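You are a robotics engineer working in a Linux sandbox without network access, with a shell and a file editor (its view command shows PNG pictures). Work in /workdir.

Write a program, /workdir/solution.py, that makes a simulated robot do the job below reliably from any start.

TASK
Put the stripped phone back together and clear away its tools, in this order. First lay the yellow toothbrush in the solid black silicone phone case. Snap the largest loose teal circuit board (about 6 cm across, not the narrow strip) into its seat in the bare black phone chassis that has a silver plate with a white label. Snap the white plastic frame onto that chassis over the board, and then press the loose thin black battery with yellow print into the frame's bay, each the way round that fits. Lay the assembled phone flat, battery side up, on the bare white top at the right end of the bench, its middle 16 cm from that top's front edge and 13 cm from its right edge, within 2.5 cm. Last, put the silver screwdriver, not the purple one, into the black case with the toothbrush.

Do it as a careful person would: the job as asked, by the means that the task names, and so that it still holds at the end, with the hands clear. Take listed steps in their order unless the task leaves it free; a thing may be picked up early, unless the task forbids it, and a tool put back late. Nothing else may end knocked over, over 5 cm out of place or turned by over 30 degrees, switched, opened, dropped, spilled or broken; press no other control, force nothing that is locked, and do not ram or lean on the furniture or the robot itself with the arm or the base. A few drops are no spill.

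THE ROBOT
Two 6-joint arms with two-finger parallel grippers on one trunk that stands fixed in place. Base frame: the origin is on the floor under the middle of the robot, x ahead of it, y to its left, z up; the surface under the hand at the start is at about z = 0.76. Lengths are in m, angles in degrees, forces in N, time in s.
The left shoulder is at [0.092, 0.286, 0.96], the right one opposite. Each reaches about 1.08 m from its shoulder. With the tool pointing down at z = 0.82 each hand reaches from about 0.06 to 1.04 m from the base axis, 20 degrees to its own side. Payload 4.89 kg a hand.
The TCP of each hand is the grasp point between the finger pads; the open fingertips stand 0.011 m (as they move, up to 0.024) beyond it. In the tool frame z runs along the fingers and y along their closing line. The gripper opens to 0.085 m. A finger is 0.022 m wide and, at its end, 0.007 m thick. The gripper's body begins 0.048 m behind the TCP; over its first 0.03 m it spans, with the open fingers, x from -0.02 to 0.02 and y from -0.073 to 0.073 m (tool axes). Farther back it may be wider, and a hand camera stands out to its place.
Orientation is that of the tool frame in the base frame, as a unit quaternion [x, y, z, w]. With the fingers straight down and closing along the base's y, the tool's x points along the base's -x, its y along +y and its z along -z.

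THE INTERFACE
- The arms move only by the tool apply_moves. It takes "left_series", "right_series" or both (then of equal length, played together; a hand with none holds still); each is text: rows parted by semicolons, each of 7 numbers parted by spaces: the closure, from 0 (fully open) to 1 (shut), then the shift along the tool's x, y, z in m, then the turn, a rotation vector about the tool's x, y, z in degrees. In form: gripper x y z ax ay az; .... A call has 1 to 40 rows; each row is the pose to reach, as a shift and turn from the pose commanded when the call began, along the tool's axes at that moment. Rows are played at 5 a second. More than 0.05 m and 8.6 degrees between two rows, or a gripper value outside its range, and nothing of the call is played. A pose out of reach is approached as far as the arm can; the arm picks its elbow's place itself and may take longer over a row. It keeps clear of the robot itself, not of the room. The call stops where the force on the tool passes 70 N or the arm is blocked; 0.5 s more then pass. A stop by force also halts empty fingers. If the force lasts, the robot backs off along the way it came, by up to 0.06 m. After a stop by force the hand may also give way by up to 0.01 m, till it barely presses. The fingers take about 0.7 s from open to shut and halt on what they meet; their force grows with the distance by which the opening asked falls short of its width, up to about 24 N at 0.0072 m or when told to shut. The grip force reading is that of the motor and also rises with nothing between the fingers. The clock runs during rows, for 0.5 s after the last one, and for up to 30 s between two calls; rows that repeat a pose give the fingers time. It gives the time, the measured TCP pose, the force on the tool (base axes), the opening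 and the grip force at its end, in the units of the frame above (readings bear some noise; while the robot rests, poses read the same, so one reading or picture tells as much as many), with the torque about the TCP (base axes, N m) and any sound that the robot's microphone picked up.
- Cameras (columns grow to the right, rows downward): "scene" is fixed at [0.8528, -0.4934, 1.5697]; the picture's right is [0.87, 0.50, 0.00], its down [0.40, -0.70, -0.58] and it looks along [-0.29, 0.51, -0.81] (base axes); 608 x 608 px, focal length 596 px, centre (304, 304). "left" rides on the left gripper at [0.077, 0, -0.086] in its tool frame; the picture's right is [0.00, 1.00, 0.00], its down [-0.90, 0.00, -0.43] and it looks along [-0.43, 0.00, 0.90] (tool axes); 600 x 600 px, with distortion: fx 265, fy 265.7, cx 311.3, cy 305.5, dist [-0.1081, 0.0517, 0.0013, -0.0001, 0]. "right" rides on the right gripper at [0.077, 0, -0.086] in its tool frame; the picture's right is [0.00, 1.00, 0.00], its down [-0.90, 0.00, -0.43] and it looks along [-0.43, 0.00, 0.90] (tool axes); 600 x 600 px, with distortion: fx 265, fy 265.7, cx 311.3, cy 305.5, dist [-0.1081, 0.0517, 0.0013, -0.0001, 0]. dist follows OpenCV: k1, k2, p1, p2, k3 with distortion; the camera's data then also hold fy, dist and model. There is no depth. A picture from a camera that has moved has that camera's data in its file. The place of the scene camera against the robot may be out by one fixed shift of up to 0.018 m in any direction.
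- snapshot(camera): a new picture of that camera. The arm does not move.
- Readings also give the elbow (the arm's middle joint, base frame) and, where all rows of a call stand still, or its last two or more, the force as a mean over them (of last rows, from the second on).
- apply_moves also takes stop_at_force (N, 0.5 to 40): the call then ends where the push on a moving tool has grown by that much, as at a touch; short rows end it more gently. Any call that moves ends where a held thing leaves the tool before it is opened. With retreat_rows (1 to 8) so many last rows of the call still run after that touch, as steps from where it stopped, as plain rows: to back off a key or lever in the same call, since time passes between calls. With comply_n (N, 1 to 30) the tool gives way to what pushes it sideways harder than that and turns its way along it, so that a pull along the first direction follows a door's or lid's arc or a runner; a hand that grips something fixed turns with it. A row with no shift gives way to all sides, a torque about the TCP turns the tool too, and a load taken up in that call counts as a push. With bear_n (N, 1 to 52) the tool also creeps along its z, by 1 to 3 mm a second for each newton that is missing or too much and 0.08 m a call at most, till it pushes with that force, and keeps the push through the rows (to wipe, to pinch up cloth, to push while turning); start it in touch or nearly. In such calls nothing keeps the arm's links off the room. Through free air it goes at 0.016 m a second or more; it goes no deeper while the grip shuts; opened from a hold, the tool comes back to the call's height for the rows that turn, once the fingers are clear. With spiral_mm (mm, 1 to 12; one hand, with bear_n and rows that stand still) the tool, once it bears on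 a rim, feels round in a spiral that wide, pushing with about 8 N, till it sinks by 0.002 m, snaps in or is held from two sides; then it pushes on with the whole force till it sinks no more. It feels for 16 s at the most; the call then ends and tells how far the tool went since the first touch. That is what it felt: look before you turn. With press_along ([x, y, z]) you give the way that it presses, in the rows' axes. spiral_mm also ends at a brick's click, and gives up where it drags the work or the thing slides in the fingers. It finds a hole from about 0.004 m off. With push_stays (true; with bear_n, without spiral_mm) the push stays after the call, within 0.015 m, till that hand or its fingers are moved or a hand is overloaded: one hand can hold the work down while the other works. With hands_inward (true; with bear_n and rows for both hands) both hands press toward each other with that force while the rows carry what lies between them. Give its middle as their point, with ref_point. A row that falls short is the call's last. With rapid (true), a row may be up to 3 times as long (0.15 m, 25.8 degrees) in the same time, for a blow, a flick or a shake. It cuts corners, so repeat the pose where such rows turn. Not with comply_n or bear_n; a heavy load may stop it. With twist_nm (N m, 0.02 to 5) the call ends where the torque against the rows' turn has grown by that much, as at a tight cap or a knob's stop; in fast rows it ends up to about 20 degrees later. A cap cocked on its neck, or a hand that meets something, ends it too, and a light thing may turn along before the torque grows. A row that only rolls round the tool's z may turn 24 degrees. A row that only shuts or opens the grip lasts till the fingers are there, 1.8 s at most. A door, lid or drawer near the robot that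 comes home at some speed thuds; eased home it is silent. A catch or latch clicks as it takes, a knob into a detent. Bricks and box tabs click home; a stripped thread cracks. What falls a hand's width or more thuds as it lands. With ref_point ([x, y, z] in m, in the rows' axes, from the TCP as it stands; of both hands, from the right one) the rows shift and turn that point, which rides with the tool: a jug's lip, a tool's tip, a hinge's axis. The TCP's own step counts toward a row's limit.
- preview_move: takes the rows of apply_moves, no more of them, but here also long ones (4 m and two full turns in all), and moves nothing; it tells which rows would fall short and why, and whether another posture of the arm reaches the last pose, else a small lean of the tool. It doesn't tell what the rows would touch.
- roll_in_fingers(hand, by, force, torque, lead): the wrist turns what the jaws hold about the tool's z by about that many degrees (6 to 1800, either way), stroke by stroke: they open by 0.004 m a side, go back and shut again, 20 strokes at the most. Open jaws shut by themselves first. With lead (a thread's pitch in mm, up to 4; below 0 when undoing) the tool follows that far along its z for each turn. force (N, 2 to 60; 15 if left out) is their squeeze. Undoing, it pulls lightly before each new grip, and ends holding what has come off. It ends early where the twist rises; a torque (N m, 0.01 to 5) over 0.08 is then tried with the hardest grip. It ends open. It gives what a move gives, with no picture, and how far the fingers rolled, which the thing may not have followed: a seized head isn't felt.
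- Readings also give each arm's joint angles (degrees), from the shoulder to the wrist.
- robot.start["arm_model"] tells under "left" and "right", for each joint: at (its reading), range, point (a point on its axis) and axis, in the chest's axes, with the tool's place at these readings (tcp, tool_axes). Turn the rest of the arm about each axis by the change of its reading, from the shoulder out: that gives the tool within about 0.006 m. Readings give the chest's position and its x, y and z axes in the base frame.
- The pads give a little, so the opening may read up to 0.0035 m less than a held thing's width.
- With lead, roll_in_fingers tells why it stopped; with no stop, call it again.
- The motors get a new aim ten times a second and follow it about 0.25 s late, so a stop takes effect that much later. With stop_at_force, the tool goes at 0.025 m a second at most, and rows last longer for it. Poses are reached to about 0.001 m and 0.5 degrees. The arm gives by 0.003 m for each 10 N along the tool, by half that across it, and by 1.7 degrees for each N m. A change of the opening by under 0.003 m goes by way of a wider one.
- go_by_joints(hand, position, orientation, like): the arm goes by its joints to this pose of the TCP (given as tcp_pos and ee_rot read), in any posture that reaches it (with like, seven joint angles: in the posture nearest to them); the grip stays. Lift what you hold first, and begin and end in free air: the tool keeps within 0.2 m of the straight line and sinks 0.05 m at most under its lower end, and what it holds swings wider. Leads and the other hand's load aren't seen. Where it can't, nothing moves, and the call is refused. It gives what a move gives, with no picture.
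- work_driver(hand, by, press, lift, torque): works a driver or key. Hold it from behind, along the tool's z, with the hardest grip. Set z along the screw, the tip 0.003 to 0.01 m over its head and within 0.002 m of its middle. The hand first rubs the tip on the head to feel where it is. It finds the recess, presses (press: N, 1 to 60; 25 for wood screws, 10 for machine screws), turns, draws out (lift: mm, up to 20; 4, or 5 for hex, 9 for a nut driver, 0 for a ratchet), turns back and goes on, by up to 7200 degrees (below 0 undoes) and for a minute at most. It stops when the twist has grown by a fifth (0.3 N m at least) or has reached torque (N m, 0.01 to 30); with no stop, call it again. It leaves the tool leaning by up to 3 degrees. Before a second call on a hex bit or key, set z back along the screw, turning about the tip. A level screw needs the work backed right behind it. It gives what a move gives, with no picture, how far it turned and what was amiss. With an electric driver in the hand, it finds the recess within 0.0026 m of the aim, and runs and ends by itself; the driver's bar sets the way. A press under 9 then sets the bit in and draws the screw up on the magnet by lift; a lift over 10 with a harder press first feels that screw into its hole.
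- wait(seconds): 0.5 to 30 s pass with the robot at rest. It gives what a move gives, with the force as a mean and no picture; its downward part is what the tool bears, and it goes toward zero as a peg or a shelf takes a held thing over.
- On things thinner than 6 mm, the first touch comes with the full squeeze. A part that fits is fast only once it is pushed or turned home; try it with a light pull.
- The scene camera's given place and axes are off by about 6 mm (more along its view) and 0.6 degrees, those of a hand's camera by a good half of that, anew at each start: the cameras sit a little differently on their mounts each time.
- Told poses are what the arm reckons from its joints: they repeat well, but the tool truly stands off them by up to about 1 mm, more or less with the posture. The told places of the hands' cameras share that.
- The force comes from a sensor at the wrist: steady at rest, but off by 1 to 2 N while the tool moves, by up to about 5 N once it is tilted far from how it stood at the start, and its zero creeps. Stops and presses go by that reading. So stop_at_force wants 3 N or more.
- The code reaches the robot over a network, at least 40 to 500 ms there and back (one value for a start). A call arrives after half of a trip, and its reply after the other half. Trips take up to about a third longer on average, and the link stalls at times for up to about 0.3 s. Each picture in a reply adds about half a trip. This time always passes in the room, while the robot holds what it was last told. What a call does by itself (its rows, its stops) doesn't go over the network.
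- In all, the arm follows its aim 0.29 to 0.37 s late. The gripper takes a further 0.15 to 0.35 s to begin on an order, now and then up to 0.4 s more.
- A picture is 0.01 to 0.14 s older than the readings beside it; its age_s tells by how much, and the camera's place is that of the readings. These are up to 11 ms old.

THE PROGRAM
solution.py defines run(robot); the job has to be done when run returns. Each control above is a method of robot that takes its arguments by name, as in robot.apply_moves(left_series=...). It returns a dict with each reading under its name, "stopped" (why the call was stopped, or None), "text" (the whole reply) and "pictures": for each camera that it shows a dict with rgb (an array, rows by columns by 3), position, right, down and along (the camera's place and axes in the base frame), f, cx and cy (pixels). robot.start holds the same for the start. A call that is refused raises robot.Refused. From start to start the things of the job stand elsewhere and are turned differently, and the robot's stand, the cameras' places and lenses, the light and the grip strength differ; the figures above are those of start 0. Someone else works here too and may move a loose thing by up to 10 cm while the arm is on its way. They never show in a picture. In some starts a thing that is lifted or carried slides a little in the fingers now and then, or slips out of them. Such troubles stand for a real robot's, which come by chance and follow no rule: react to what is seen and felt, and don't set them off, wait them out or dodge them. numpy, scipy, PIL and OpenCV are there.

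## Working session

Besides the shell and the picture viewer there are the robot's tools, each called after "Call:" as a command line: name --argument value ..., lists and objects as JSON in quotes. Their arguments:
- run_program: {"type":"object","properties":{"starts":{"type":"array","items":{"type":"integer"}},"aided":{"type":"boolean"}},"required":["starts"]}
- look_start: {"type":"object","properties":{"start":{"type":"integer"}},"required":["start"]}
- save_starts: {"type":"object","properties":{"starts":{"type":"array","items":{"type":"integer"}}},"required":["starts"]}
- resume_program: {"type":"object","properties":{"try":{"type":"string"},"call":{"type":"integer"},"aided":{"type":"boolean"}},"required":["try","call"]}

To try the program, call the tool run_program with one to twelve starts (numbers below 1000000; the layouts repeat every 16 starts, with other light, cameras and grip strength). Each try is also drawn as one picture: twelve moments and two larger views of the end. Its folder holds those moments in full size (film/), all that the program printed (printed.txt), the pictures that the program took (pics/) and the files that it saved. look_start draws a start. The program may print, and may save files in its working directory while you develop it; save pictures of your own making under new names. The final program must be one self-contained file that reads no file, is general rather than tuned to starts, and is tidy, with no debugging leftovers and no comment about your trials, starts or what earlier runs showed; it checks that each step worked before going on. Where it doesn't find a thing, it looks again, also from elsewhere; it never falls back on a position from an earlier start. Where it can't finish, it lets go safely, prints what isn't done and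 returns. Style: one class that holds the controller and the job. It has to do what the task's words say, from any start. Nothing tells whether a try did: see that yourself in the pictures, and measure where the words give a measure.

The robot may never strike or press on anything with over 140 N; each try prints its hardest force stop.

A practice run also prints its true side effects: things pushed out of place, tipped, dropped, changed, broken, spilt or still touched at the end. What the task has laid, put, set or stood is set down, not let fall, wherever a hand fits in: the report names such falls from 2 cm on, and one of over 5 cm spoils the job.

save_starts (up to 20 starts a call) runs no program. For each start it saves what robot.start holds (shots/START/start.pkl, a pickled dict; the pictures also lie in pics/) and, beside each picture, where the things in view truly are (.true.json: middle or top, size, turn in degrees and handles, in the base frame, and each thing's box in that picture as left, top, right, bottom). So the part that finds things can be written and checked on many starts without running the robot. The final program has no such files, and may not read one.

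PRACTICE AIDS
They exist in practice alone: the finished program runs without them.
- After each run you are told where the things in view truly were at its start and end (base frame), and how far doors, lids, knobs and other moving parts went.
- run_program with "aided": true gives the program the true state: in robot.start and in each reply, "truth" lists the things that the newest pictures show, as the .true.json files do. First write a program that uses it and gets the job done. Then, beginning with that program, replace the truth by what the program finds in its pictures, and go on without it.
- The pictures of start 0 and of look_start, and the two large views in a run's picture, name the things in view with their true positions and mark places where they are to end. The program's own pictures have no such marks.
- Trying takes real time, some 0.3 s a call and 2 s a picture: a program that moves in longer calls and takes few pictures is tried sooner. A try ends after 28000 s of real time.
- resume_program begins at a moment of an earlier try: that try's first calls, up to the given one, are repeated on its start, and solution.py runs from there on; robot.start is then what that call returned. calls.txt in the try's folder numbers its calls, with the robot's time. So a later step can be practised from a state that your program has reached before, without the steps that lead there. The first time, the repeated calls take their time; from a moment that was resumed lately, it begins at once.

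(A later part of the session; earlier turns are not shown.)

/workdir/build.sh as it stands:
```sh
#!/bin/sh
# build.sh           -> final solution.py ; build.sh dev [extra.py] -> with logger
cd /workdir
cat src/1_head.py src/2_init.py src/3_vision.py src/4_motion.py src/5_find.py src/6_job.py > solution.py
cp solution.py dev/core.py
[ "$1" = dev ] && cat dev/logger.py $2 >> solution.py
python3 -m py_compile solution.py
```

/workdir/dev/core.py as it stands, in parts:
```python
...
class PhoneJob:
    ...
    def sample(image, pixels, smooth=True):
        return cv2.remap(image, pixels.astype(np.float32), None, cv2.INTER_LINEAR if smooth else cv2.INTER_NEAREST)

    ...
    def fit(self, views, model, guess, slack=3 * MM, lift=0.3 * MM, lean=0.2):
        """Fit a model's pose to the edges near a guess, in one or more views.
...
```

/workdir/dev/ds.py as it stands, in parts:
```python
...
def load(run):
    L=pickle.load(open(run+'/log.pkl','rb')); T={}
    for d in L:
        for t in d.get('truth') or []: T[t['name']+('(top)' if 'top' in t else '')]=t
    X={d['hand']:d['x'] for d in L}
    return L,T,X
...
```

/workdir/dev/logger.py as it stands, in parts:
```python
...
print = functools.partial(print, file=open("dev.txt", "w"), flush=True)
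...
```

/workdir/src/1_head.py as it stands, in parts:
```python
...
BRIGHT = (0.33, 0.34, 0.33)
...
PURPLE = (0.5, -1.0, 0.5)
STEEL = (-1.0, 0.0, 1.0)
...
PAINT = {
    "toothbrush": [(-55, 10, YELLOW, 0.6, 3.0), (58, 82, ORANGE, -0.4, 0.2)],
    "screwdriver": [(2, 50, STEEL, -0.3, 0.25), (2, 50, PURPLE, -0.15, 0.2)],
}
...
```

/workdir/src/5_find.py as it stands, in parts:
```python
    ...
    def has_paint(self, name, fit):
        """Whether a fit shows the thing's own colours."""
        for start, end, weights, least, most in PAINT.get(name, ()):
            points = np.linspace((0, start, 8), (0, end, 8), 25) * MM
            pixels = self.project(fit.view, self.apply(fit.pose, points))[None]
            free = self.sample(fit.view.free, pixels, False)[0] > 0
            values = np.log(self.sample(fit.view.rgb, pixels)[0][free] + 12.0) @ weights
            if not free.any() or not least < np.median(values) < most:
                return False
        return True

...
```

```bash
cd /workdir && cat src/6_job.py; cat dev/logger.py
```

```text
    # ---------------------------------------------------------------- gripping and carrying

    def carried(self):
        """The pose of the held thing."""
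        return self.tool() @ self.load.hold

    def pick(self, name, fit, heading):
        """Grip a thing across its width and lift it; tells whether the hand has it."""
        grip = GRIPS[name]
        spot = self.apply(fit.pose, (0, grip.along * MM, 0))
        underside = max(spot[2] - TABLE, 0.0) if spot[2] - TABLE > 2 * MM else 0.0
        self.travel(spot, LOW, heading)
        self.set_opening(grip.before * MM)
        above = TABLE + self.finger_length(grip.before * MM) + underside + 7 * MM
        self.move(np.r_[spot[:2], above], heading, pace=0.008, stop_at_force=6.0)
        touched = self.touch_down(underside + 12 * MM)
        if not touched or self.tip_height() > underside + 3.5 * MM:
            return False
        clearance = max(grip.clearance * MM, underside - self.tip_height() + min(grip.clearance, 1.0) * MM)
        if clearance > 0.5 * MM:
            self.rise(clearance)
        self.set_opening(grip.asked * MM)
        hold = np.linalg.inv(self.tool()) @ fit.pose
        self.load = SimpleNamespace(name=name, hold=hold, origin=fit.pose, model=fit.model)
        if abs(self.opening() - grip.held * MM) > 4 * MM:
            self.release()
            return False
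        return self.check_load(self.rise(0.02, pace=0.005)) is not None

    def check_load(self, stopped):
        """After a move, see how the held thing sits; the view with that thing masked, or None if it is gone."""
        load, grip = self.load, GRIPS[self.load.name]
        if stopped or self.opening() < (grip.held + grip.asked) / 2 * MM - 0.5 * MM:
            self.abandon(stopped)
            return None
        view = self.look()
        firm, slid = (max((self.fit([view], model, self.carried(), **freedom) for model in self.models[load.name]),
                          key=lambda fit: fit.score)
                      for freedom in (dict(lift=0.5 * MM, lean=0.5), dict(slack=8 * MM, lift=3 * MM, lean=5.0)))
        fit = slid if slid.score > firm.score + 0.1 else firm
        if fit.score > 0.85 * THINGS[load.name].least:
            load.hold = np.linalg.inv(self.tool()) @ fit.pose
        elif grip.asked:
            self.abandon(None)
            return None
        width, length, height = np.array(grip.size) * MM
        self.mask_box(view, self.carried(), (-width / 2, width / 2), (-length / 2, length / 2), (0, height))
        return view

    def tool_for(self, pose):
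        """The position and heading of the upright hand that bring the held thing to a level pose."""
        hold = DOWN @ self.load.hold
        heading = self.wrap(self.yaw(pose) - self.yaw(hold))
        return pose[:3, 3] - self.apply(self.pose(0, 0, 0, heading), hold[:3, 3]), heading

    def lengthwise(self, heading):
        """The yaw of the held thing that lays it along a heading without turning the hand round."""
        return heading + math.copysign(90, self.yaw(DOWN @ self.load.hold))

    def carry(self, pose, height, **options):
        """Take the held thing to a pose with its underside this high over the table; tells why it stopped."""
        return self.move(*self.tool_for(self.level(pose, TABLE + height)), pace=0.016, **options)

    def release(self):
        """Open the fingers a little and draw them up."""
        self.known[self.load.name] = self.level(self.carried(), max(self.carried()[2, 3], TABLE))
        before, self.load = GRIPS[self.load.name].before, None
        self.set_opening(max(before * MM, self.opening() + 4 * MM))
        self.rise(0.028)

    def set_down(self):
        """Lower the held thing until it rests, and let go."""
        self.touch_down(self.carried()[2, 3] - TABLE + 8 * MM)
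        self.release()

    def abandon(self, stopped):
        """Give up a grip: note where a lost thing fell, or put back one that may still be held."""
        name, grip = self.load.name, GRIPS[self.load.name]
        gone = "left the tool" in (stopped or "") or self.opening() < (grip.held + grip.asked) / 2 * MM - 0.5 * MM
        if gone:
            self.known[name], self.load = self.level(self.carried()), None
        else:
            self.carry(self.load.origin, max(self.carried()[2, 3] - TABLE, 0.02))
            self.set_down()
        print(f"The {name} was {'lost' if gone else 'put back'}.")

    def follow(self, name, fit, view):
        """Refit a thing that the load is going to with a further view; None if it is no longer to be seen."""
        again = self.fit([view], fit.model, fit.pose)
        if again.score > 0.85 * THINGS[name].least and self.apart(again.pose, fit.pose) < 2 * MM:
            both = self.fit([fit.view, view], fit.model, fit.pose)
            both.view = fit.view
            return both
        return next((other for other in self.sightings(name, [view], fit.pose) if other.score > THINGS[name].least), None)

    # ---------------------------------------------------------------- the assembly

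    @staticmethod
    def seat(name, base):
        """The pose of a part in its seat."""
        seat = np.eye(4)
        seat[:3, 3] = np.array(SEATS[name]) * MM
        return base.pose @ seat

    def line_up(self, name, base):
        """Bring the held part just over its seat; the fit of the seat's base, or None if the part is out of the hand."""
        mount, height = MOUNTS[name], 0.02
        for _ in range(6):
            planned = self.tool_for(self.seat(name, base))
            view = self.check_load(self.carry(self.seat(name, base), height))
            if view is None:
                return None
            base = self.follow(mount.base, base, view)
            if base is None or self.tilt(self.carried()) > 6:
                break
            position, heading = self.tool_for(self.seat(name, base))
            change = np.linalg.norm(position[:2] - planned[0][:2]) + abs(heading - planned[1]) * MM
            sag = math.sin(math.radians(max(self.tilt(self.carried()) - 1.5, 0))) * GRIPS[name].size[1] / 2
            if height < 0.02 and change < 1.2 * MM:
                if change < 0.4 * MM or not self.carry(self.seat(name, base), height):
                    return base
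                break
            if change > 8 * MM and height < 0.02:
                self.rise(0.02 - height)
            height = min((mount.hover + sag) * MM, 0.019) if change < 8 * MM else 0.02
        self.abandon(self.now["stopped"])
        return None

    def press(self, spot, heading):
        """Press on a spot with the closed fingertips."""
        self.travel(spot, LOW, heading)
        self.set_opening(0.0)
        self.move(spot + (0, 0, self.finger_length(0.0) + 8 * MM), heading, pace=0.008, stop_at_force=6.0)
        if self.touch_down(12 * MM):
            self.play(np.outer((0.3, 0.6, 1, 1, 1), (0, 0, -4 * MM)))
        self.rise(0.024)

    def snap_in(self, name):
        """Put a part in its seat and press it home, until it has snapped and is seen to sit there."""
        mount, snaps = MOUNTS[name], self.snaps
        for _ in range(6):
            base = self.locate(mount.base, "left")
            part = self.locate(name, "left")
            grips = [self.wrap(self.yaw(part.pose) + turn) for turn in (90, -90)]
            swing = self.wrap(self.yaw(base.pose) - self.yaw(part.pose))
            heading = min(grips, key=lambda grip: max(abs(grip), abs(self.wrap(grip + swing))))
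            if not self.pick(name, part, heading):
                continue
            base = self.line_up(name, base)
            if base is None:
                continue
            self.known[mount.base] = base.pose
            self.touch_down(mount.hover * MM + 4 * MM)
            self.release()
            for x, y, top in mount.spots:
                if self.snaps > snaps:
                    break
                spot = self.apply(self.seat(name, base), (x * MM, y * MM, 0))
                self.press(np.r_[spot[:2], TABLE + top * MM], self.fold(self.yaw(base.pose) + 90))
            if self.snaps > snaps:
                self.known[mount.result] = base.pose
                self.locate(mount.result, "left")
                return
        raise RuntimeError(f"the {name} did not snap in")

    # ---------------------------------------------------------------- laying things down

    def lies_in_case(self, name, pose, case):
        """Whether a tool is inside the rim; of the toothbrush, which is longer than the case, the handle's end is not."""
        ends = (-20, 87) if name == "toothbrush" else (-60, 60)
        points = self.apply(np.linalg.inv(case.pose) @ pose, np.outer(ends, (0, MM, 0)))
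        return bool(np.all(np.abs(points[:, :2]) < np.array((34, 76)) * MM))

    def place_in_case(self, name, case):
        """The pose for the held tool: along the case, each tool in its own half, the brush's head on the floor."""
        heading = self.fold(self.yaw(case.pose) + 90)
        yaw = self.lengthwise(heading)
        head = np.sign(math.cos(math.radians(yaw - self.yaw(case.pose))))
        x, y = (-15, -20 * head) if name == "toothbrush" else (14, 3 * head)
        return self.pose(*self.apply(case.pose, (x * MM, y * MM, 0)), yaw)

    def hand_over(self):
        """Leave the held thing on the white top, where the other hand reaches it."""
        self.lay(self.pose(*self.bench(HAND_OVER), TABLE, self.lengthwise(0)))

    def lay(self, pose):
        """Take the held thing along the bare front of the bench to a pose and set it down."""
        start = self.carried()[:2, 3]
        turn_off = self.bench(HAND_OVER)
        route = [pose[:2, 3]]
        if start[1] > turn_off[1] + 0.05:
            route = [(turn_off[0], start[1]), turn_off] + route
        size = np.array(GRIPS[self.load.name].size[:2]) + 20
        case = (tuple(self.known["case"][:2, 3] / MM), (90, 230), self.yaw(self.known["case"]))
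        steps = np.vstack([np.linspace(a, b, 12) for a, b in zip([start] + route, route)])
        crosses = any(cv2.rotatedRectangleIntersection((tuple(step / MM), tuple(size), self.yaw(pose)), case)[0]
                      for step in steps)
        height = 0.038 if crosses else 0.02
        stopped = self.rise(height - 0.02) if crosses else None
        for place in route:
            stopped = stopped or self.carry(self.pose(*place, TABLE, self.yaw(pose)), height)
        if self.check_load(stopped) is None:
            return
        stopped = self.carry(pose, 8 * MM, stop_at_force=6.0)
        if "left the tool" in (stopped or ""):
            self.abandon(stopped)
        else:
            self.set_down()

    def stow(self, name):
        """Lay a tool in the case, until it is seen to lie there."""
        for _ in range(7):
            case = self.locate("case")
            hand = self.hand
            tool = self.locate(name, hand)
            if self.lies_in_case(name, tool.pose, case):
                return
            if not self.pick(name, tool, self.fold(self.yaw(tool.pose) + 90)):
                continue
            if self.hand != hand:
                self.hand_over()
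                continue
            stopped = self.rise(0.006)
            for _ in range(3):
                planned = self.place_in_case(name, case)
                view = self.check_load(stopped or self.carry(planned, 0.026))
                case = view and self.follow("case", case, view)
                if not case or self.apart(planned, self.place_in_case(name, case)) < 0.01:
                    break
            if not self.load:
                continue
            stopped = not case or self.carry(self.place_in_case(name, case), 0.024)
            if stopped:
                self.abandon(self.now["stopped"])
            else:
                self.set_down()
        raise RuntimeError(f"the {name} is not in the case")

    def deliver_phone(self):
        """Lay the phone at its place on the white top, until it is seen to lie there."""
        goal = self.bench(GOAL)
        hand = "left" if self.reaches("left", goal) else "right"
        for _ in range(7):
            phone = self.locate("phone", hand)
            if np.linalg.norm(phone.pose[:2, 3] - goal) < 7 * MM and self.tilt(phone.pose) < 3:
                return
            if not self.pick("phone", phone, self.fold(self.yaw(phone.pose) + 90)):
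                continue
            if self.hand == hand:
                self.lay(self.pose(*goal, TABLE, self.lengthwise(0)))
            else:
                self.hand_over()
        raise RuntimeError("the phone is not at its place")

    # ---------------------------------------------------------------- the job

    def do(self):
        steps = [("find the bench", self.get_bearings),
                 ("lay the toothbrush in the case", lambda: self.stow("toothbrush")),
                 ("snap the board into the chassis", lambda: self.snap_in("board")),
                 ("snap the frame onto the chassis", lambda: self.snap_in("frame")),
                 ("press the battery into its bay", lambda: self.snap_in("battery")),
                 ("lay the phone on the white top", self.deliver_phone),
                 ("put the screwdriver in the case", lambda: self.stow("screwdriver"))]
        try:
            while steps:
                steps[0][1]()
                print("Done:", steps.pop(0)[0])
        except (RuntimeError, self.robot.Refused) as trouble:
            print(f"Stopped, because {trouble}. Not done: " + "; ".join(words for words, _ in steps))
            if self.load:
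                self.set_down()
        self.park()


def run(robot):
    PhoneJob(robot).do()


import functools, pickle, traceback
_print = print
print = functools.partial(print, file=open("dev.txt", "w"), flush=True)
class X(PhoneJob):
    log = []
    def desc(self, f): return 'None' if f is None else '%7.2f %7.2f %5.2f yaw %7.2f tilt %.1f seen %.2f score %.2f' % (*(f.pose[:2, 3] * 1000), (f.pose[2, 3] - TABLE) * 1000, self.yaw(f.pose), self.tilt(f.pose), f.seen, f.score)
    def play(self, shifts, turns=None, **o):
        h = self.hand
        a = self.nudged(self.aim[h], np.r_[shifts[-1], np.radians(turns[-1]) if turns is not None else np.zeros(3)])
        r = super().play(shifts, turns, **o); X.calls += 1
        n = self.now; g = self.difference(a, self.tool())
        extra = [l for l in n['text'].split('\n') if not any(l.startswith(k) for k in ('time', 'left_', 'right_', 'chest', 'left joints', 'right joints', 'truth'))]
        print('   c%d %.0f' % (X.calls, n['time']), h[0], '%.1f %.1f tip %.1f' % (*(self.tool()[:2, 3] * 1000), self.tip_height() * 1000), 'yaw %.1f' % self.heading(), 'gap %.1f %.1f %.1f %.1f' % (*(g[:3] * 1000), np.degrees(g[5])), 'w %.1f' % (self.opening() * 1000), 'Fz', n[h + '_ft_force'][2], 'g', n[h + '_finger_force'], *(o.values()), *[e[:11] + e[-60:] if e.startswith("stopped") and 'force on the tool changed' not in e else 'TOUCH' if e.startswith('stopped') else e[:200] for e in extra])
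        return r
    calls = 0
    def listen(self, reply):
        self.reply = reply
        for th in reply.get("truth") or []: self.T[th['name'] + ('(top)' if 'top' in th else '')] = th
        return super().listen(reply)
    T = {}
    def look(self):
        v = super().look(); X.calls += 1
        d = dict(v.told); t = self.tool()
        stack = [f.name for f in traceback.extract_stack()[:-1]]
        d.update(tcp=t[:3, 3], quat=Rotation.from_matrix(t[:3, :3]).as_quat(), w=self.opening(), name=[s for s in stack if s not in ('look_from', '<listcomp>')][-1], truth=self.reply.get('truth'), x=self.correction[self.hand], hand=self.hand,
                 load=self.load and (self.load.name, self.load.hold.copy()), known={k: p.copy() for k, p in self.known.items()})
        print('  P%d c%d %s' % (len(self.log), X.calls, d['name'])); self.log.append(d)
        return v
    def solve_camera(self, views):
        r = super().solve_camera(views); print('calib', self.hand, np.round(r[0][:3] * 1000, 2), np.round(np.degrees(r[0][3:6]), 2), round(r[0][6], 4), round(r[1] * 1000, 3)); return r
    def find_corner(self, v):
        f = super().find_corner(v); print('corner', self.desc(f)); return f
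    def sightings(self, name, views, near=None):
        r = super().sightings(name, views, near); print(' sight', name, ' | '.join(self.desc(f) for f in r[:3])); return r
    def locate(self, name, hand=None):
        f = super().locate(name, hand); print('LOCATED', name, self.desc(f)); return f
    def follow(self, name, fit, view):
        print(' follow alone', name, self.desc(self.fit([view], fit.model, fit.pose)))
        f = super().follow(name, fit, view); print(' follow', name, self.desc(f)); return f
    def check_load(self, stopped):
        name, h0 = self.load.name, self.load.hold.copy()
        r = super().check_load(stopped)
        if r is not None:
            h = DOWN @ self.load.hold
            print(' HOLD', name, np.round(h[:3, 3] * 1000, 1), 'yaw %.1f tilt %.1f' % (self.yaw(h), self.tilt(h)), 'moved', np.round((h - DOWN @ h0)[:3, 3] * 1000, 1))
        return r
    def fit(self, views, model, guess, **k):
        f = super().fit(views, model, guess, **k)
        if traceback.extract_stack()[-2].name == 'check_load' or traceback.extract_stack()[-3].name == 'check_load': print('     load fit', self.desc(f))
        return f
def main(job): job.do()
def run(robot):
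    job = X(robot)
    try: main(job)
    except BaseException: print(traceback.format_exc()); raise
    finally:
        pickle.dump(job.log, open('log.pkl', 'wb'))
        for k in ('toothbrush', 'silver screwdriver', 'black silicone case', 'phone chassis', 'main circuit board', 'white phone frame', 'phone battery'):
            if k in job.T: print('truth', k, *[job.T[k].get(q) for q in ('centre', 'yaw', 'tilt', 'foot_top_z')])
        _print(''.join(l for l in open('dev.txt') if l.startswith(('Stopped', 'The '))))
```

```bash
cd /workdir && python3 - <<'E'
import re
p='src/5_find.py'; s=open(p).read()
s=s.replace('''        """Whether a fit shows the thing's own colours."""
        for start, end, weights, least, most in PAINT.get(name, ()):
''','''        """Whether a fit shows the thing's own colours, taken against the bright parts of its view."""
        for start, end, weights, least, most in PAINT.get(name, ()):
            white = np.percentile(fit.view.rgb[fit.view.free > 0][::7].mean(1), 90) + 12.0
''')
s=s.replace("values = np.log(self.sample(fit.view.rgb, pixels)[0][free] + 12.0) @ weights","values = np.log((self.sample(fit.view.rgb, pixels)[0][free] + 12.0) / white) @ weights")
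open(p,'w').write(s)
p='src/1_head.py'; s=open(p).read()
s=s.replace('''"screwdriver": [(2, 50, STEEL, -0.3, 0.25), (2, 50, PURPLE, -0.15, 0.2)],''','''"screwdriver": [(2, 50, STEEL, -0.35, 0.25), (2, 50, PURPLE, -0.15, 0.2), (2, 50, BRIGHT, -1.15, -0.19)],''')
open(p,'w').write(s)
E
./build.sh dev && echo built
```

```text
built
```

Call:
run_program --starts '[0,1]' --aided true

```text
start 0: the program ran to its end; ended at 542 s after 212 calls; force stops 0; side effects: none; picture: runs/009_start0/film.png
truly, at the start (base frame, m): toothbrush middle [0.577, 0.11, 0.768], turned 57.0 degrees; black silicone case top [0.757, -0.036, 0.764], turned 140.0 degrees; phone chassis middle [0.763, 0.16, 0.763], turned -91.0 degrees; white side top top [0.66, -0.185, 0.76], turned -90.0 degrees; silver screwdriver middle [0.697, 0.006, 0.765], turned -63.0 degrees; spray button middle [0.809, -0.197, 0.963], slid to -0.0 (shut 0.0, open 0.005); white spray head middle [0.809, -0.197, 0.857], turned -90.0 degrees; small charging plug middle [0.677, -0.034, 0.763], turned 123.0 degrees; clear spray bottle middle [0.809, -0.197, 0.85], turned -90.0 degrees; large phone battery middle [0.682, 0.471, 0.783], turned -94.0 degrees; opened smartphone middle [0.693, 0.468, 0.782], turned -94.0 degrees; white tablet middle [0.69, 0.475, 0.773], turned -95.0 degrees; black silicone case middle [0.757, -0.036, 0.768], turned 140.0 degrees; black tablet middle [0.703, 0.465, 0.764], turned -93.0 degrees; white phone frame middle [0.6, 0.29, 0.764], turned -90.0 degrees; silver screwdriver swivel cap middle [0.747, 0.037, 0.766], turned to -0.0 degrees (shut 0.0, open 360.0)
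truly, at the end (base frame, m): toothbrush middle [0.756, -0.062, 0.775], turned 51.0 degrees; black silicone case top [0.757, -0.036, 0.763], turned 140.0 degrees; phone chassis middle [0.763, 0.16, 0.763], turned -91.0 degrees; white side top top [0.66, -0.185, 0.76], turned -90.0 degrees; silver screwdriver middle [0.697, 0.006, 0.765], turned -63.0 degrees; large phone battery middle [0.682, 0.471, 0.783], turned -94.0 degrees; white phone frame middle [0.602, 0.289, 0.764], turned -90.0 degrees; opened smartphone middle [0.693, 0.468, 0.782], turned -94.0 degrees; white tablet middle [0.69, 0.475, 0.773], turned -95.0 degrees; black tablet middle [0.703, 0.465, 0.764], turned -93.0 degrees; steel screw tray middle [0.575, 0.72, 0.766], turned -86.0 degrees; tiny phone screw middle [0.706, 0.259, 0.761], turned -10.0 degrees; tiny phone screw middle [0.704, 0.252, 0.761], turned 5.0 degrees; tiny phone screw middle [0.71, 0.255, 0.761], turned 30.0 degrees; tiny phone screw middle [0.71, 0.251, 0.761], turned 110.0 degrees; phone battery middle [0.79, 0.29, 0.762], turned -90.0 degrees
truly, parts that move: spray button slides from 0 (shut) to 5 (open) mm: -0 at the start, -0 to -0 on the way, -0 at the end; silver screwdriver swivel cap turns from 0 (shut) to 360 (open) degrees: -0 at the start, -0 to -0 on the way, -0 at the end; phone star key slides from 0 (shut) to 1 (open) mm: -0 at the start, -0 to -0 on the way, -0 at the end; phone seven key slides from 0 (shut) to 1 (open) mm: -0 at the start, -0 to -0 on the way, -0 at the end; phone four key slides from 0 (shut) to 1 (open) mm: -0 at the start, -0 to -0 on the way, -0 at the end; phone one key slides from 0 (shut) to 1 (open) mm: -0 at the start, -0 to -0 on the way, -0 at the end; side power key slides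 from 0 (shut) to 0 (open) mm: -0 at the start, -0 to -0 on the way, -0 at the end; phone zero key slides from 0 (shut) to 1 (open) mm: -0 at the start, -0 to -0 on the way, -0 at the end
The frame was put back.
The frame was put back.
The frame was put back.
The frame was put back.
The frame was put back.
The frame was put back.
Stopped, because the frame did not snap in. Not done: snap the frame onto the chassis; press the battery into its bay; lay the phone on the white top; put the screwdriver in the case

start 1: the program ran to its end; ended at 218 s after 97 calls; force stops 0; side effects: keypad phone was pushed out of place; black case was pushed out of place; phone plug was pushed out of place; picture: runs/009_start1/film.png
truly, at the start (base frame, m): toothbrush middle [0.466, 0.069, 0.768], turned 30.0 degrees; black silicone case top [0.757, -0.086, 0.764], turned 140.0 degrees; phone chassis middle [0.75, 0.165, 0.763], turned -91.0 degrees; white side top top [0.66, -0.235, 0.76], turned -90.0 degrees; silver screwdriver middle [0.697, -0.044, 0.765], turned -63.0 degrees; spray button middle [0.809, -0.247, 0.963], slid to -0.0 (shut 0.0, open 0.005); large phone battery middle [0.682, 0.421, 0.783], turned -94.0 degrees; white spray head middle [0.809, -0.247, 0.857], turned -90.0 degrees; opened smartphone middle [0.693, 0.418, 0.782], turned -94.0 degrees; white tablet middle [0.69, 0.425, 0.773], turned -95.0 degrees; black tablet middle [0.703, 0.415, 0.764], turned -93.0 degrees; clear spray bottle middle [0.809, -0.247, 0.85], turned -90.0 degrees; small charging plug middle [0.677, -0.084, 0.763], turned 123.0 degrees; white phone frame middle [0.6, 0.24, 0.764], turned -90.0 degrees; phone battery middle [0.79, 0.24, 0.762],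 turned -90.0 degrees; black silicone case middle [0.757, -0.086, 0.768], turned 140.0 degrees
truly, at the end (base frame, m): toothbrush middle [0.466, 0.069, 0.768], turned 30.0 degrees; black silicone case top [0.813, -0.184, 0.763], turned 96.0 degrees; phone chassis middle [0.75, 0.165, 0.763], turned -91.0 degrees; white side top top [0.66, -0.235, 0.76], turned -90.0 degrees; silver screwdriver middle [0.793, -0.135, 0.765], turned -88.0 degrees; large phone battery middle [0.682, 0.421, 0.783], turned -94.0 degrees; white tablet middle [0.69, 0.425, 0.773], turned -95.0 degrees; opened smartphone middle [0.693, 0.418, 0.782], turned -94.0 degrees; steel screw tray middle [0.575, 0.67, 0.766], turned -86.0 degrees; black tablet middle [0.703, 0.415, 0.764], turned -93.0 degrees; white phone frame middle [0.6, 0.24, 0.764], turned -90.0 degrees; purple screwdriver middle [0.445, 0.776, 0.765], turned -86.0 degrees; purple screwdriver swivel cap middle [0.497, 0.783, 0.767], turned to 0.1 degrees (shut 0.0, open 360.0)
truly, parts that move: spray button slides from 0 (shut) to 5 (open) mm: -0 at the start, -0 to -0 on the way, -0 at the end; silver screwdriver swivel cap turns from 0 (shut) to 360 (open) degrees: -0 at the start, -0 to 14.1 on the way, 10.2 at the end; phone star key slides from 0 (shut) to 1 (open) mm: -0 at the start, -0 to -0 on the way, -0 at the end; phone seven key slides from 0 (shut) to 1 (open) mm: -0 at the start, -0 to -0 on the way, -0 at the end; phone four key slides from 0 (shut) to 1 (open) mm: -0 at the start, -0 to -0 on the way, -0 at the end; phone one key slides from 0 (shut) to 1 (open) mm: -0 at the start, -0 to -0 on the way, -0 at the end; home key flex turns from 0 (shut) to 80 (open) degrees: 0 at the start, 0 to 0 on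 the way, 0 at the end; side power key slides from 0 (shut) to 0 (open) mm: -0 at the start, -0 to -0 on the way, -0 at the end
The toothbrush was put back.
Stopped, because the case was not found. Not done: lay the toothbrush in the case; snap the board into the chassis; snap the frame onto the chassis; press the battery into its bay; lay the phone on the white top; put the screwdriver in the case
```

```bash
cd /workdir && cat runs/009_start1/dev.txt | cut -c1-220
```

```text
   c1 3 l 449.7 449.7 tip 239.4 yaw 0.0 gap -0.3 -0.3 0.0 0.0 w 85.3 Fz -0.4 g 0.1
   c2 6 r 620.2 -19.6 tip 239.4 yaw -0.0 gap 0.2 0.4 0.0 -0.1 w 85.3 Fz 0.6 g 0.1
  P0 c3 get_bearings
   c4 8 r 628.2 -16.6 tip 139.5 yaw -0.0 gap 0.2 -0.6 0.1 -0.1 w 85.3 Fz 1.0 g 0.1
   c5 12 r 640.5 -48.6 tip 54.4 yaw -70.0 gap 0.5 0.3 0.0 -0.0 w 85.3 Fz 0.5 g 0.1
  P1 c6 calibrate
   c7 16 r 687.7 -16.1 tip 54.9 yaw 0.1 gap -0.3 -0.1 0.5 0.2 w 85.3 Fz 0.4 g 0.1
  P2 c8 calibrate
   c9 18 r 637.7 -16.2 tip 54.7 yaw 0.1 gap -0.3 -0.2 0.3 0.2 w 85.3 Fz 0.6 g 0.1
  P3 c10 calibrate
   c11 22 r 640.3 16.9 tip 54.1 yaw 70.0 gap 0.3 0.0 -0.3 0.0 w 85.3 Fz 0.1 g 0.0
  P4 c12 calibrate
calib right [-3.72  0.95  4.85] [-0.25  0.46 -0.03] 0.0037 0.094
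   c13 28 r 628.0 -15.5 tip 239.3 yaw 0.0 gap -0.0 0.5 -0.1 -0.0 w 85.3 Fz 0.1 g 0.0
   c14 32 r 619.4 -299.7 tip 239.2 yaw -0.0 gap -0.6 0.3 -0.2 -0.0 w 85.3 Fz 0.6 g 0.1
  P5 c15 get_bearings
corner  515.01 -371.47  0.00 yaw    0.04 tilt 0.0 seen 1.00 score 0.99
   c16 35 r 627.8 -16.1 tip 240.1 yaw -0.0 gap -0.2 -0.1 0.7 -0.0 w 85.3 Fz 1.1 g 0.0
Done: find the bench
   c17 37 r 584.1 8.6 tip 139.6 yaw 0.0 gap -0.6 0.0 0.2 0.0 w 85.3 Fz 0.9 g 0.0
  P6 c18 survey
   c19 40 r 775.2 -61.5 tip 139.3 yaw 0.0 gap 0.4 -0.2 -0.1 0.0 w 85.3 Fz 0.4 g 0.0
  P7 c20 survey
 sight case  755.95  -86.23 -0.59 yaw  140.65 tilt 1.8 seen 1.00 score 0.90
   c21 45 r 781.5 -55.5 tip 74.4 yaw 50.7 gap 0.2 -0.2 0.0 0.0 w 85.3 Fz 0.1 g 0.1
  P8 c22 inspect
 sight case  755.55  -85.99 -0.31 yaw  140.56 tilt 1.8 seen 1.00 score 0.89
LOCATED case  755.55  -85.99 -0.31 yaw  140.56 tilt 1.8 seen 1.00 score 0.89
 sight toothbrush  468.77   65.14 -0.31 yaw  -57.09 tilt 1.7 seen 0.90 score 0.41
   c23 52 r 502.2 87.3 tip 74.1 yaw 32.9 gap -0.2 0.4 -0.3 -0.1 w 85.3 Fz 0.6 g 0.1
  P9 c24 inspect
 sight toothbrush  466.90   69.62  0.01 yaw  -59.44 tilt 0.0 seen 1.00 score 0.61
LOCATED toothbrush  466.90   69.62  0.01 yaw  -59.44 tilt 0.0 seen 1.00 score 0.61
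   c25 54 r 458.6 64.9 tip 41.3 yaw 30.5 gap 0.3 0.4 -0.1 -0.2 w 85.3 Fz -0.3 g 0.2
   c26 56 r 458.6 64.8 tip 28.5 yaw 30.5 gap 0.2 0.2 -0.3 -0.1 w 32.3 Fz 0.4 g 0.0
   c27 58 r 458.8 64.7 tip 7.2 yaw 30.5 gap 0.5 0.2 0.2 -0.2 w 32.3 Fz 1.1 g 0.1 6.0
   c28 63 r 458.5 64.8 tip -0.7 yaw 30.4 gap 0.1 0.2 4.2 -0.1 w 32.3 Fz 0.7 g 0.1 3.0 TOUCH
   c29 64 r 458.4 64.5 tip 0.8 yaw 30.4 gap -0.1 -0.3 -0.2 0.0 w 32.3 Fz -0.4 g 0.1
   c30 66 r 458.5 64.6 tip -0.1 yaw 30.4 gap 0.0 -0.1 -0.1 -0.0 w 11.1 Fz 0.8 g 39.9
   c31 68 r 458.4 64.8 tip 19.8 yaw 30.4 gap -0.1 0.1 -0.1 -0.0 w 11.1 Fz -0.2 g 39.7
  P10 c32 check_load
 HOLD toothbrush [  7.4   0.6 -24.1] yaw -89.7 tilt 0.4 moved [-2.6  0.4 -0.1]
   c33 70 r 458.6 64.9 tip 26.1 yaw 30.4 gap 0.1 0.2 0.2 -0.0 w 11.1 Fz 0.0 g 39.4
   c34 76 r 750.7 -115.8 tip 24.9 yaw 50.6 gap 0.5 1.2 -1.0 0.3 w 11.1 Fz 0.7 g 39.7
  P11 c35 check_load
 HOLD toothbrush [  6.9   0.9 -24.1] yaw -90.0 tilt 0.4 moved [-0.5  0.4 -0. ]
 follow alone case  759.90  -87.14 -0.31 yaw  136.53 tilt 1.8 seen 0.47 score 0.04
 sight case  791.21 -126.94 -0.05 yaw  114.05 tilt 0.0 seen 0.39 score 0.88
 follow case  791.21 -126.94 -0.05 yaw  114.05 tilt 0.0 seen 0.39 score 0.88
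   c36 79 r 772.9 -152.1 tip 25.6 yaw 24.1 gap -0.3 0.3 -0.3 0.2 w 11.1 Fz 0.0 g 39.9
  P12 c37 check_load
 HOLD toothbrush [  6.1   1.  -24.1] yaw -89.8 tilt 0.4 moved [-0.8  0.  -0. ]
 follow alone case  791.59 -127.03 -0.05 yaw  114.65 tilt 0.0 seen 0.47 score 0.08
 sight case 
 follow case None
   c38 86 r 462.5 66.5 tip 26.0 yaw 30.3 gap 0.3 0.8 0.4 -0.3 w 11.1 Fz 0.0 g 39.7
   c39 88 r 462.8 66.4 tip 24.1 yaw 30.1 gap 0.5 0.5 32.5 -0.2 w 11.1 Fz 2.0 g 39.6 3.0 TOUCH
   c40 90 r 462.8 66.4 tip 25.0 yaw 30.1 gap 0.0 0.0 -0.1 -0.0 w 32.3 Fz 0.7 g 0.1
   c41 92 r 462.8 66.6 tip 52.3 yaw 30.1 gap 0.0 0.2 -0.8 -0.0 w 32.3 Fz -0.1 g 0.0
The toothbrush was put back.
   c42 96 r 781.1 -54.7 tip 61.0 yaw 50.6 gap 0.1 0.4 -0.8 0.1 w 32.3 Fz -0.1 g 0.0
   c43 98 r 781.0 -54.6 tip 73.7 yaw 50.6 gap 0.0 0.4 -0.5 0.1 w 85.3 Fz 0.1 g 0.1
  P13 c44 inspect
 sight case  808.43  -59.55  0.01 yaw  -92.03 tilt 0.0 seen 0.77 score 0.43
   c45 102 r 848.4 -60.6 tip 73.1 yaw -2.0 gap -0.0 0.4 -1.3 -0.0 w 85.3 Fz 0.1 g 0.1
  P14 c46 inspect
 sight case 
   c47 106 r 755.6 -85.9 tip 138.7 yaw 0.0 gap 0.1 0.1 -0.7 0.1 w 85.3 Fz 0.3 g 0.1
  P15 c48 leads
 sight case 
   c49 110 r 645.3 78.5 tip 139.4 yaw 25.0 gap 0.6 -0.1 0.0 -0.0 w 85.3 Fz 0.4 g 0.1
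  P16 c50 survey
   c51 113 r 834.7 8.8 tip 138.5 yaw 25.0 gap -0.0 0.0 -0.9 -0.0 w 85.3 Fz 0.6 g 0.0
  P17 c52 survey
 sight case 
   c53 117 r 813.2 -3.4 tip 239.0 yaw 25.0 gap 0.8 0.1 -0.4 -0.0 w 85.3 Fz 0.0 g 0.0
   c54 122 r 421.4 -500.6 tip 240.2 yaw 0.3 gap 1.4 -0.6 0.8 0.3 w 85.3 Fz 1.2 g 0.1
   c55 128 l 627.8 -15.6 tip 139.7 yaw 0.0 gap -0.2 0.4 0.3 0.0 w 85.3 Fz 0.3 g 0.0
   c56 131 l 639.9 -49.4 tip 54.8 yaw -70.0 gap -0.1 -0.5 0.4 0.1 w 85.3 Fz 0.2 g 0.1
  P18 c57 calibrate
   c58 136 l 688.3 -16.3 tip 54.4 yaw -0.0 gap 0.3 -0.3 0.0 -0.1 w 85.3 Fz -0.3 g 0.1
  P19 c59 calibrate
   c60 138 l 638.0 -16.1 tip 54.2 yaw -0.0 gap -0.0 -0.1 -0.2 -0.1 w 85.3 Fz -0.3 g 0.1
  P20 c61 calibrate
   c62 142 l 640.1 17.1 tip 54.1 yaw 70.0 gap 0.1 0.2 -0.3 -0.0 w 85.3 Fz -0.6 g 0.0
  P21 c63 calibrate
calib left [ 1.86  0.83 -9.04] [-0.09 -0.26 -0.24] 0.0019 0.094
   c64 147 l 663.4 288.1 tip 139.8 yaw 25.1 gap -1.1 -0.5 0.4 0.3 w 85.3 Fz -0.4 g 0.0
  P22 c65 survey
   c66 150 l 853.7 288.6 tip 139.5 yaw 25.0 gap -0.8 -0.2 0.1 -0.2 w 85.3 Fz 0.0 g 0.1
  P23 c67 survey
   c68 153 l 854.5 118.6 tip 139.5 yaw 25.0 gap -0.1 -0.2 0.1 -0.2 w 85.3 Fz 0.1 g 0.1
  P24 c69 survey
   c70 156 l 664.8 118.3 tip 139.4 yaw 25.0 gap 0.2 -0.3 0.0 -0.2 w 85.3 Fz -0.3 g 0.0
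  P25 c71 survey
 sight case  705.68  422.69  0.02 yaw   85.94 tilt 0.0 seen 0.62 score 0.73
   c72 163 l 745.0 419.6 tip 74.9 yaw -4.0 gap -0.6 -0.3 0.5 0.2 w 85.3 Fz -0.1 g 0.2
  P26 c73 inspect
 sight case 
   c74 166 l 705.3 422.8 tip 139.5 yaw -0.1 gap -0.4 0.1 0.1 -0.2 w 85.3 Fz 0.2 g 0.0
  P27 c75 leads
 sight case 
   c76 169 l 704.9 422.4 tip 239.5 yaw -0.1 gap -0.4 -0.4 0.1 -0.3 w 85.3 Fz -0.4 g 0.0
   c77 172 l 449.7 448.8 tip 239.2 yaw 0.1 gap -0.3 -1.2 -0.2 0.2 w 85.3 Fz -0.5 g 0.0
   c78 178 r 526.5 48.4 tip 140.4 yaw -25.4 gap 1.8 -0.1 1.0 -0.4 w 85.3 Fz 0.9 g 0.1
  P28 c79 survey
   c80 181 r 715.3 -21.1 tip 139.7 yaw -25.0 gap 0.6 0.2 0.3 0.2 w 85.3 Fz 0.6 g 0.0
  P29 c81 survey
 sight case 
   c82 185 r 715.2 -20.8 tip 239.2 yaw -24.9 gap -0.1 0.3 -0.2 0.1 w 85.3 Fz 0.2 g 0.0
   c83 190 r 421.3 -500.5 tip 239.0 yaw 0.0 gap 1.3 -0.5 -0.4 0.1 w 85.3 Fz 0.4 g 0.0
   c84 193 l 544.6 258.1 tip 139.1 yaw -25.0 gap 0.1 -0.5 -0.3 0.2 w 85.3 Fz 0.0 g 0.0
  P30 c85 survey
   c86 196 l 734.7 258.4 tip 138.8 yaw -25.0 gap 0.2 -0.3 -0.6 0.2 w 85.3 Fz -0.4 g 0.1
  P31 c87 survey
   c88 199 l 734.8 88.4 tip 139.4 yaw -25.0 gap 0.1 -0.3 0.0 0.2 w 85.3 Fz -0.1 g 0.1
  P32 c89 survey
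   c90 202 l 544.4 88.7 tip 139.7 yaw -25.0 gap -0.3 0.1 0.3 0.2 w 85.3 Fz 0.1 g 0.1
  P33 c91 survey
 sight case  694.94  424.91  0.00 yaw   86.76 tilt 0.0 seen 0.83 score 0.47
   c92 209 l 735.1 422.5 tip 73.5 yaw -3.2 gap 0.2 -0.2 -0.9 0.0 w 85.3 Fz 0.3 g 0.0
  P34 c93 inspect
 sight case 
   c94 212 l 694.9 425.0 tip 138.8 yaw 0.1 gap -0.0 0.1 -0.6 0.2 w 85.3 Fz -0.3 g 0.0
  P35 c95 leads
 sight case 
Stopped, because the case was not found. Not done: lay the toothbrush in the case; snap the board into the chassis; snap the frame onto the chassis; press the battery into its bay; lay the phone on the white top; put the
   c96 216 l 695.4 425.1 tip 239.0 yaw 0.1 gap 0.5 0.1 -0.4 0.1 w 85.3 Fz -0.7 g 0.1
   c97 218 l 450.7 451.2 tip 238.9 yaw 0.0 gap 0.7 1.2 -0.5 0.1 w 85.3 Fz -0.8 g 0.1
truth toothbrush [0.466, 0.069, 0.768] 30.0 0 [0.76, 0.775]
truth silver screwdriver [0.793, -0.135, 0.765] -88.0 89 [0.758, 0.772]
truth black silicone case [0.813, -0.184, 0.767] 96.0 2 [0.76, 0.774]
truth phone chassis [0.75, 0.165, 0.763] -91.0 0 [0.76, 0.766]
truth main circuit board [0.675, 0.044, 0.761] -34.0 0 [0.76, 0.762]
truth white phone frame [0.6, 0.24, 0.764] -90.0 0 [0.76, 0.768]
truth phone battery [0.79, 0.24, 0.762] -90.0 0 [0.76, 0.765]
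```

View /workdir/runs/009_start1/film.png

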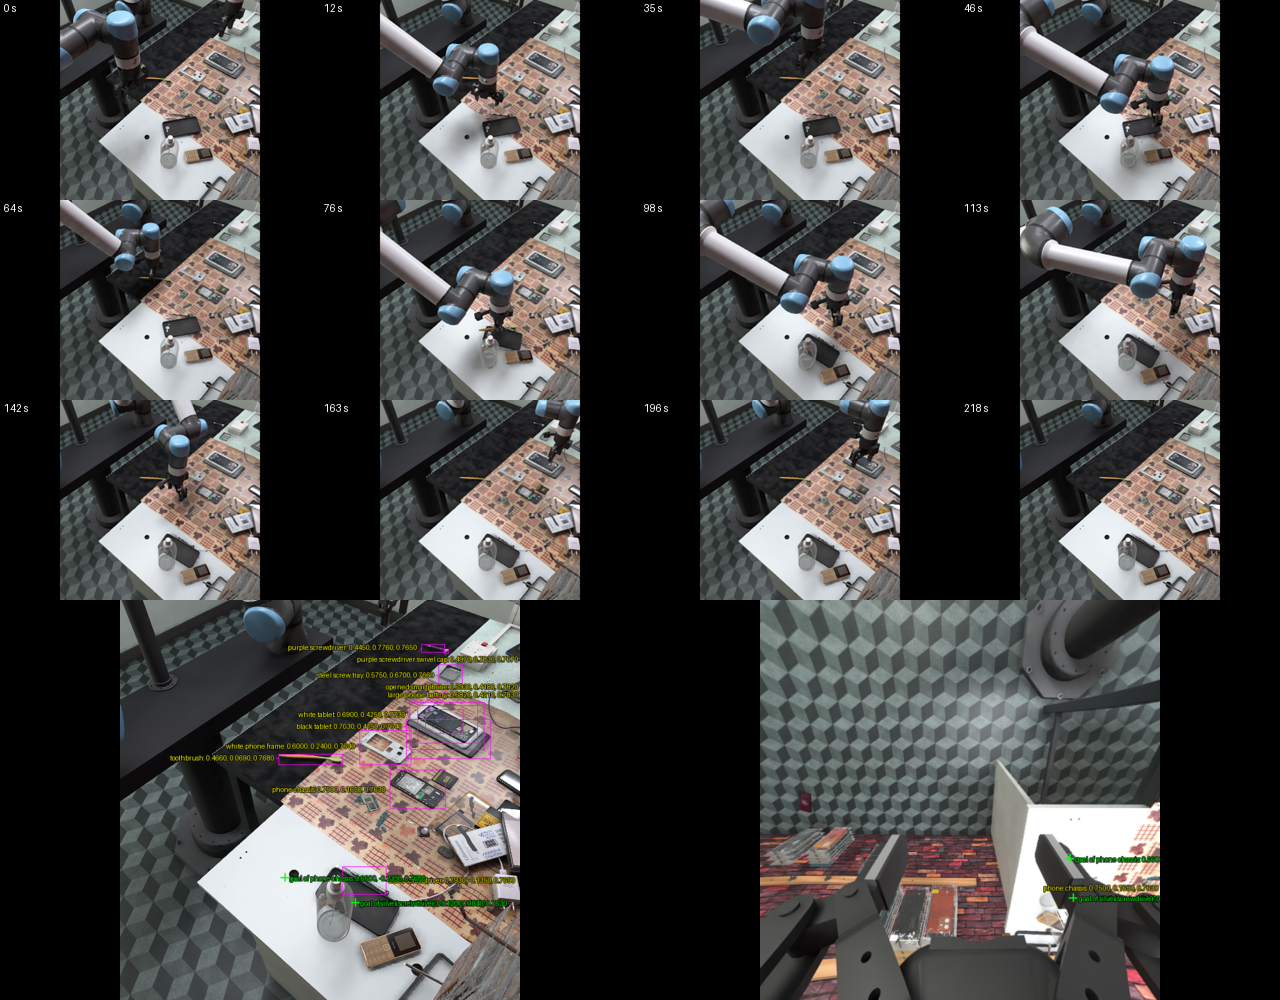

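```bash
cd /workdir && cat dev/show.py && python3 dev/show.py runs/009_start1 9,10,11,12 && ls runs/009_start1 runs/009_start1/film; python3 - <<'E'
import pickle
L=pickle.load(open('/workdir/runs/009_start1/log.pkl','rb'))
for k in (9,10,11,12,13):
    for t in L[k]['truth']:
        if t['name'] in ('toothbrush','black silicone case','silver screwdriver'): print(k,{a:b for a,b in t.items() if a not in ('box',)})
E
```

```text
import sys; from vt import *
L=pickle.load(open(sys.argv[1]+'/log.pkl','rb'))
names=sys.argv[2].split(',')
box=[int(a) for a in sys.argv[3].split(',')] if len(sys.argv)>3 else [110,100,510,480]
k=float(sys.argv[4]) if len(sys.argv)>4 else 1
sel=[L[int(n)] if n.lstrip('-').isdigit() else [d for d in L if d['name']==n][-1] for n in names]
ims=[cv2.putText(cv2.resize(gam(d['rgb'][box[1]:box[3],box[0]:box[2]],0.75),None,fx=k,fy=k,interpolation=cv2.INTER_CUBIC),n+' '+d['name']*(n!=d['name']),(4,14),0,0.5,(0,0,255),1) for n,d in zip(names,sel)]
per=max(1,1700//ims[0].shape[1])
save('/workdir/dev/a.png',vs([hs(ims[i:i+per]) for i in range(0,len(ims),per)]))
runs/009_start1:
calls.txt
dev.txt
film
film.png
log.pkl
pics
printed.txt
solution.py

runs/009_start1/film:
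00_0s.png
01_12s.png
02_35s.png
03_46s.png
04_64s.png
05_76s.png
06_98s.png
07_113s.png
08_142s.png
09_163s.png
10_196s.png
11_218s.png
9 {'name': 'toothbrush', 'centre': [0.466, 0.069, 0.768], 'size': [0.18, 0.014, 0.015], 'yaw': 30.0, 'tilt': 0, 'foot_top_z': [0.76, 0.775]}
9 {'name': 'black silicone case', 'top': [0.757, -0.086, 0.764], 'size': [0.072, 0.152], 'yaw': 140.0}
9 {'name': 'silver screwdriver', 'centre': [0.697, -0.044, 0.765], 'size': [0.008, 0.008, 0.11], 'yaw': -63.0, 'tilt': 89, 'foot_top_z': [0.758, 0.771]}
9 {'name': 'black silicone case', 'centre': [0.757, -0.086, 0.768], 'size': [0.083, 0.166, 0.01], 'yaw': 140.0, 'tilt': 2, 'foot_top_z': [0.76, 0.776]}
10 {'name': 'toothbrush', 'centre': [0.465, 0.069, 0.788], 'size': [0.18, 0.014, 0.015], 'yaw': 30.0, 'tilt': 0, 'foot_top_z': [0.78, 0.795]}
10 {'name': 'black silicone case', 'top': [0.757, -0.086, 0.764], 'size': [0.072, 0.152], 'yaw': 140.0}
10 {'name': 'silver screwdriver', 'centre': [0.697, -0.044, 0.765], 'size': [0.008, 0.008, 0.11], 'yaw': -63.0, 'tilt': 89, 'foot_top_z': [0.758, 0.771]}
10 {'name': 'black silicone case', 'centre': [0.757, -0.086, 0.768], 'size': [0.083, 0.166, 0.01], 'yaw': 140.0, 'tilt': 2, 'foot_top_z': [0.76, 0.776]}
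11 {'name': 'toothbrush', 'centre': [0.755, -0.109, 0.785], 'size': [0.18, 0.014, 0.015], 'yaw': 51.0, 'tilt': 11, 'foot_top_z': [0.76, 0.811]}
11 {'name': 'black silicone case', 'top': [0.793, -0.127, 0.764], 'size': [0.072, 0.152], 'yaw': 114.0}
11 {'name': 'silver screwdriver', 'centre': [0.759, -0.086, 0.765], 'size': [0.008, 0.008, 0.11], 'yaw': -71.0, 'tilt': 89, 'foot_top_z': [0.758, 0.772]}
11 {'name': 'black silicone case', 'centre': [0.793, -0.127, 0.767], 'size': [0.083, 0.166, 0.01], 'yaw': 114.0, 'tilt': 1, 'foot_top_z': [0.76, 0.775]}
12 {'name': 'toothbrush', 'centre': [0.78, -0.148, 0.786], 'size': [0.18, 0.014, 0.015], 'yaw': 25.0, 'tilt': 11, 'foot_top_z': [0.761, 0.812]}
12 {'name': 'black silicone case', 'top': [0.813, -0.184, 0.763], 'size': [0.072, 0.152], 'yaw': 96.0}
12 {'name': 'silver screwdriver', 'centre': [0.793, -0.135, 0.765], 'size': [0.008, 0.008, 0.11], 'yaw': -88.0, 'tilt': 89, 'foot_top_z': [0.758, 0.772]}
12 {'name': 'black silicone case', 'centre': [0.813, -0.184, 0.767], 'size': [0.083, 0.166, 0.01], 'yaw': 96.0, 'tilt': 2, 'foot_top_z': [0.76, 0.774]}
13 {'name': 'toothbrush', 'centre': [0.466, 0.069, 0.768], 'size': [0.18, 0.014, 0.015], 'yaw': 30.0, 'tilt': 0, 'foot_top_z': [0.76, 0.775]}
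13 {'name': 'black silicone case', 'top': [0.813, -0.184, 0.763], 'size': [0.072, 0.152], 'yaw': 96.0}
13 {'name': 'silver screwdriver', 'centre': [0.793, -0.135, 0.765], 'size': [0.008, 0.008, 0.11], 'yaw': -88.0, 'tilt': 89, 'foot_top_z': [0.758, 0.772]}
13 {'name': 'black silicone case', 'centre': [0.813, -0.184, 0.767], 'size': [0.083, 0.166, 0.01], 'yaw': 96.0, 'tilt': 2, 'foot_top_z': [0.76, 0.774]}
```

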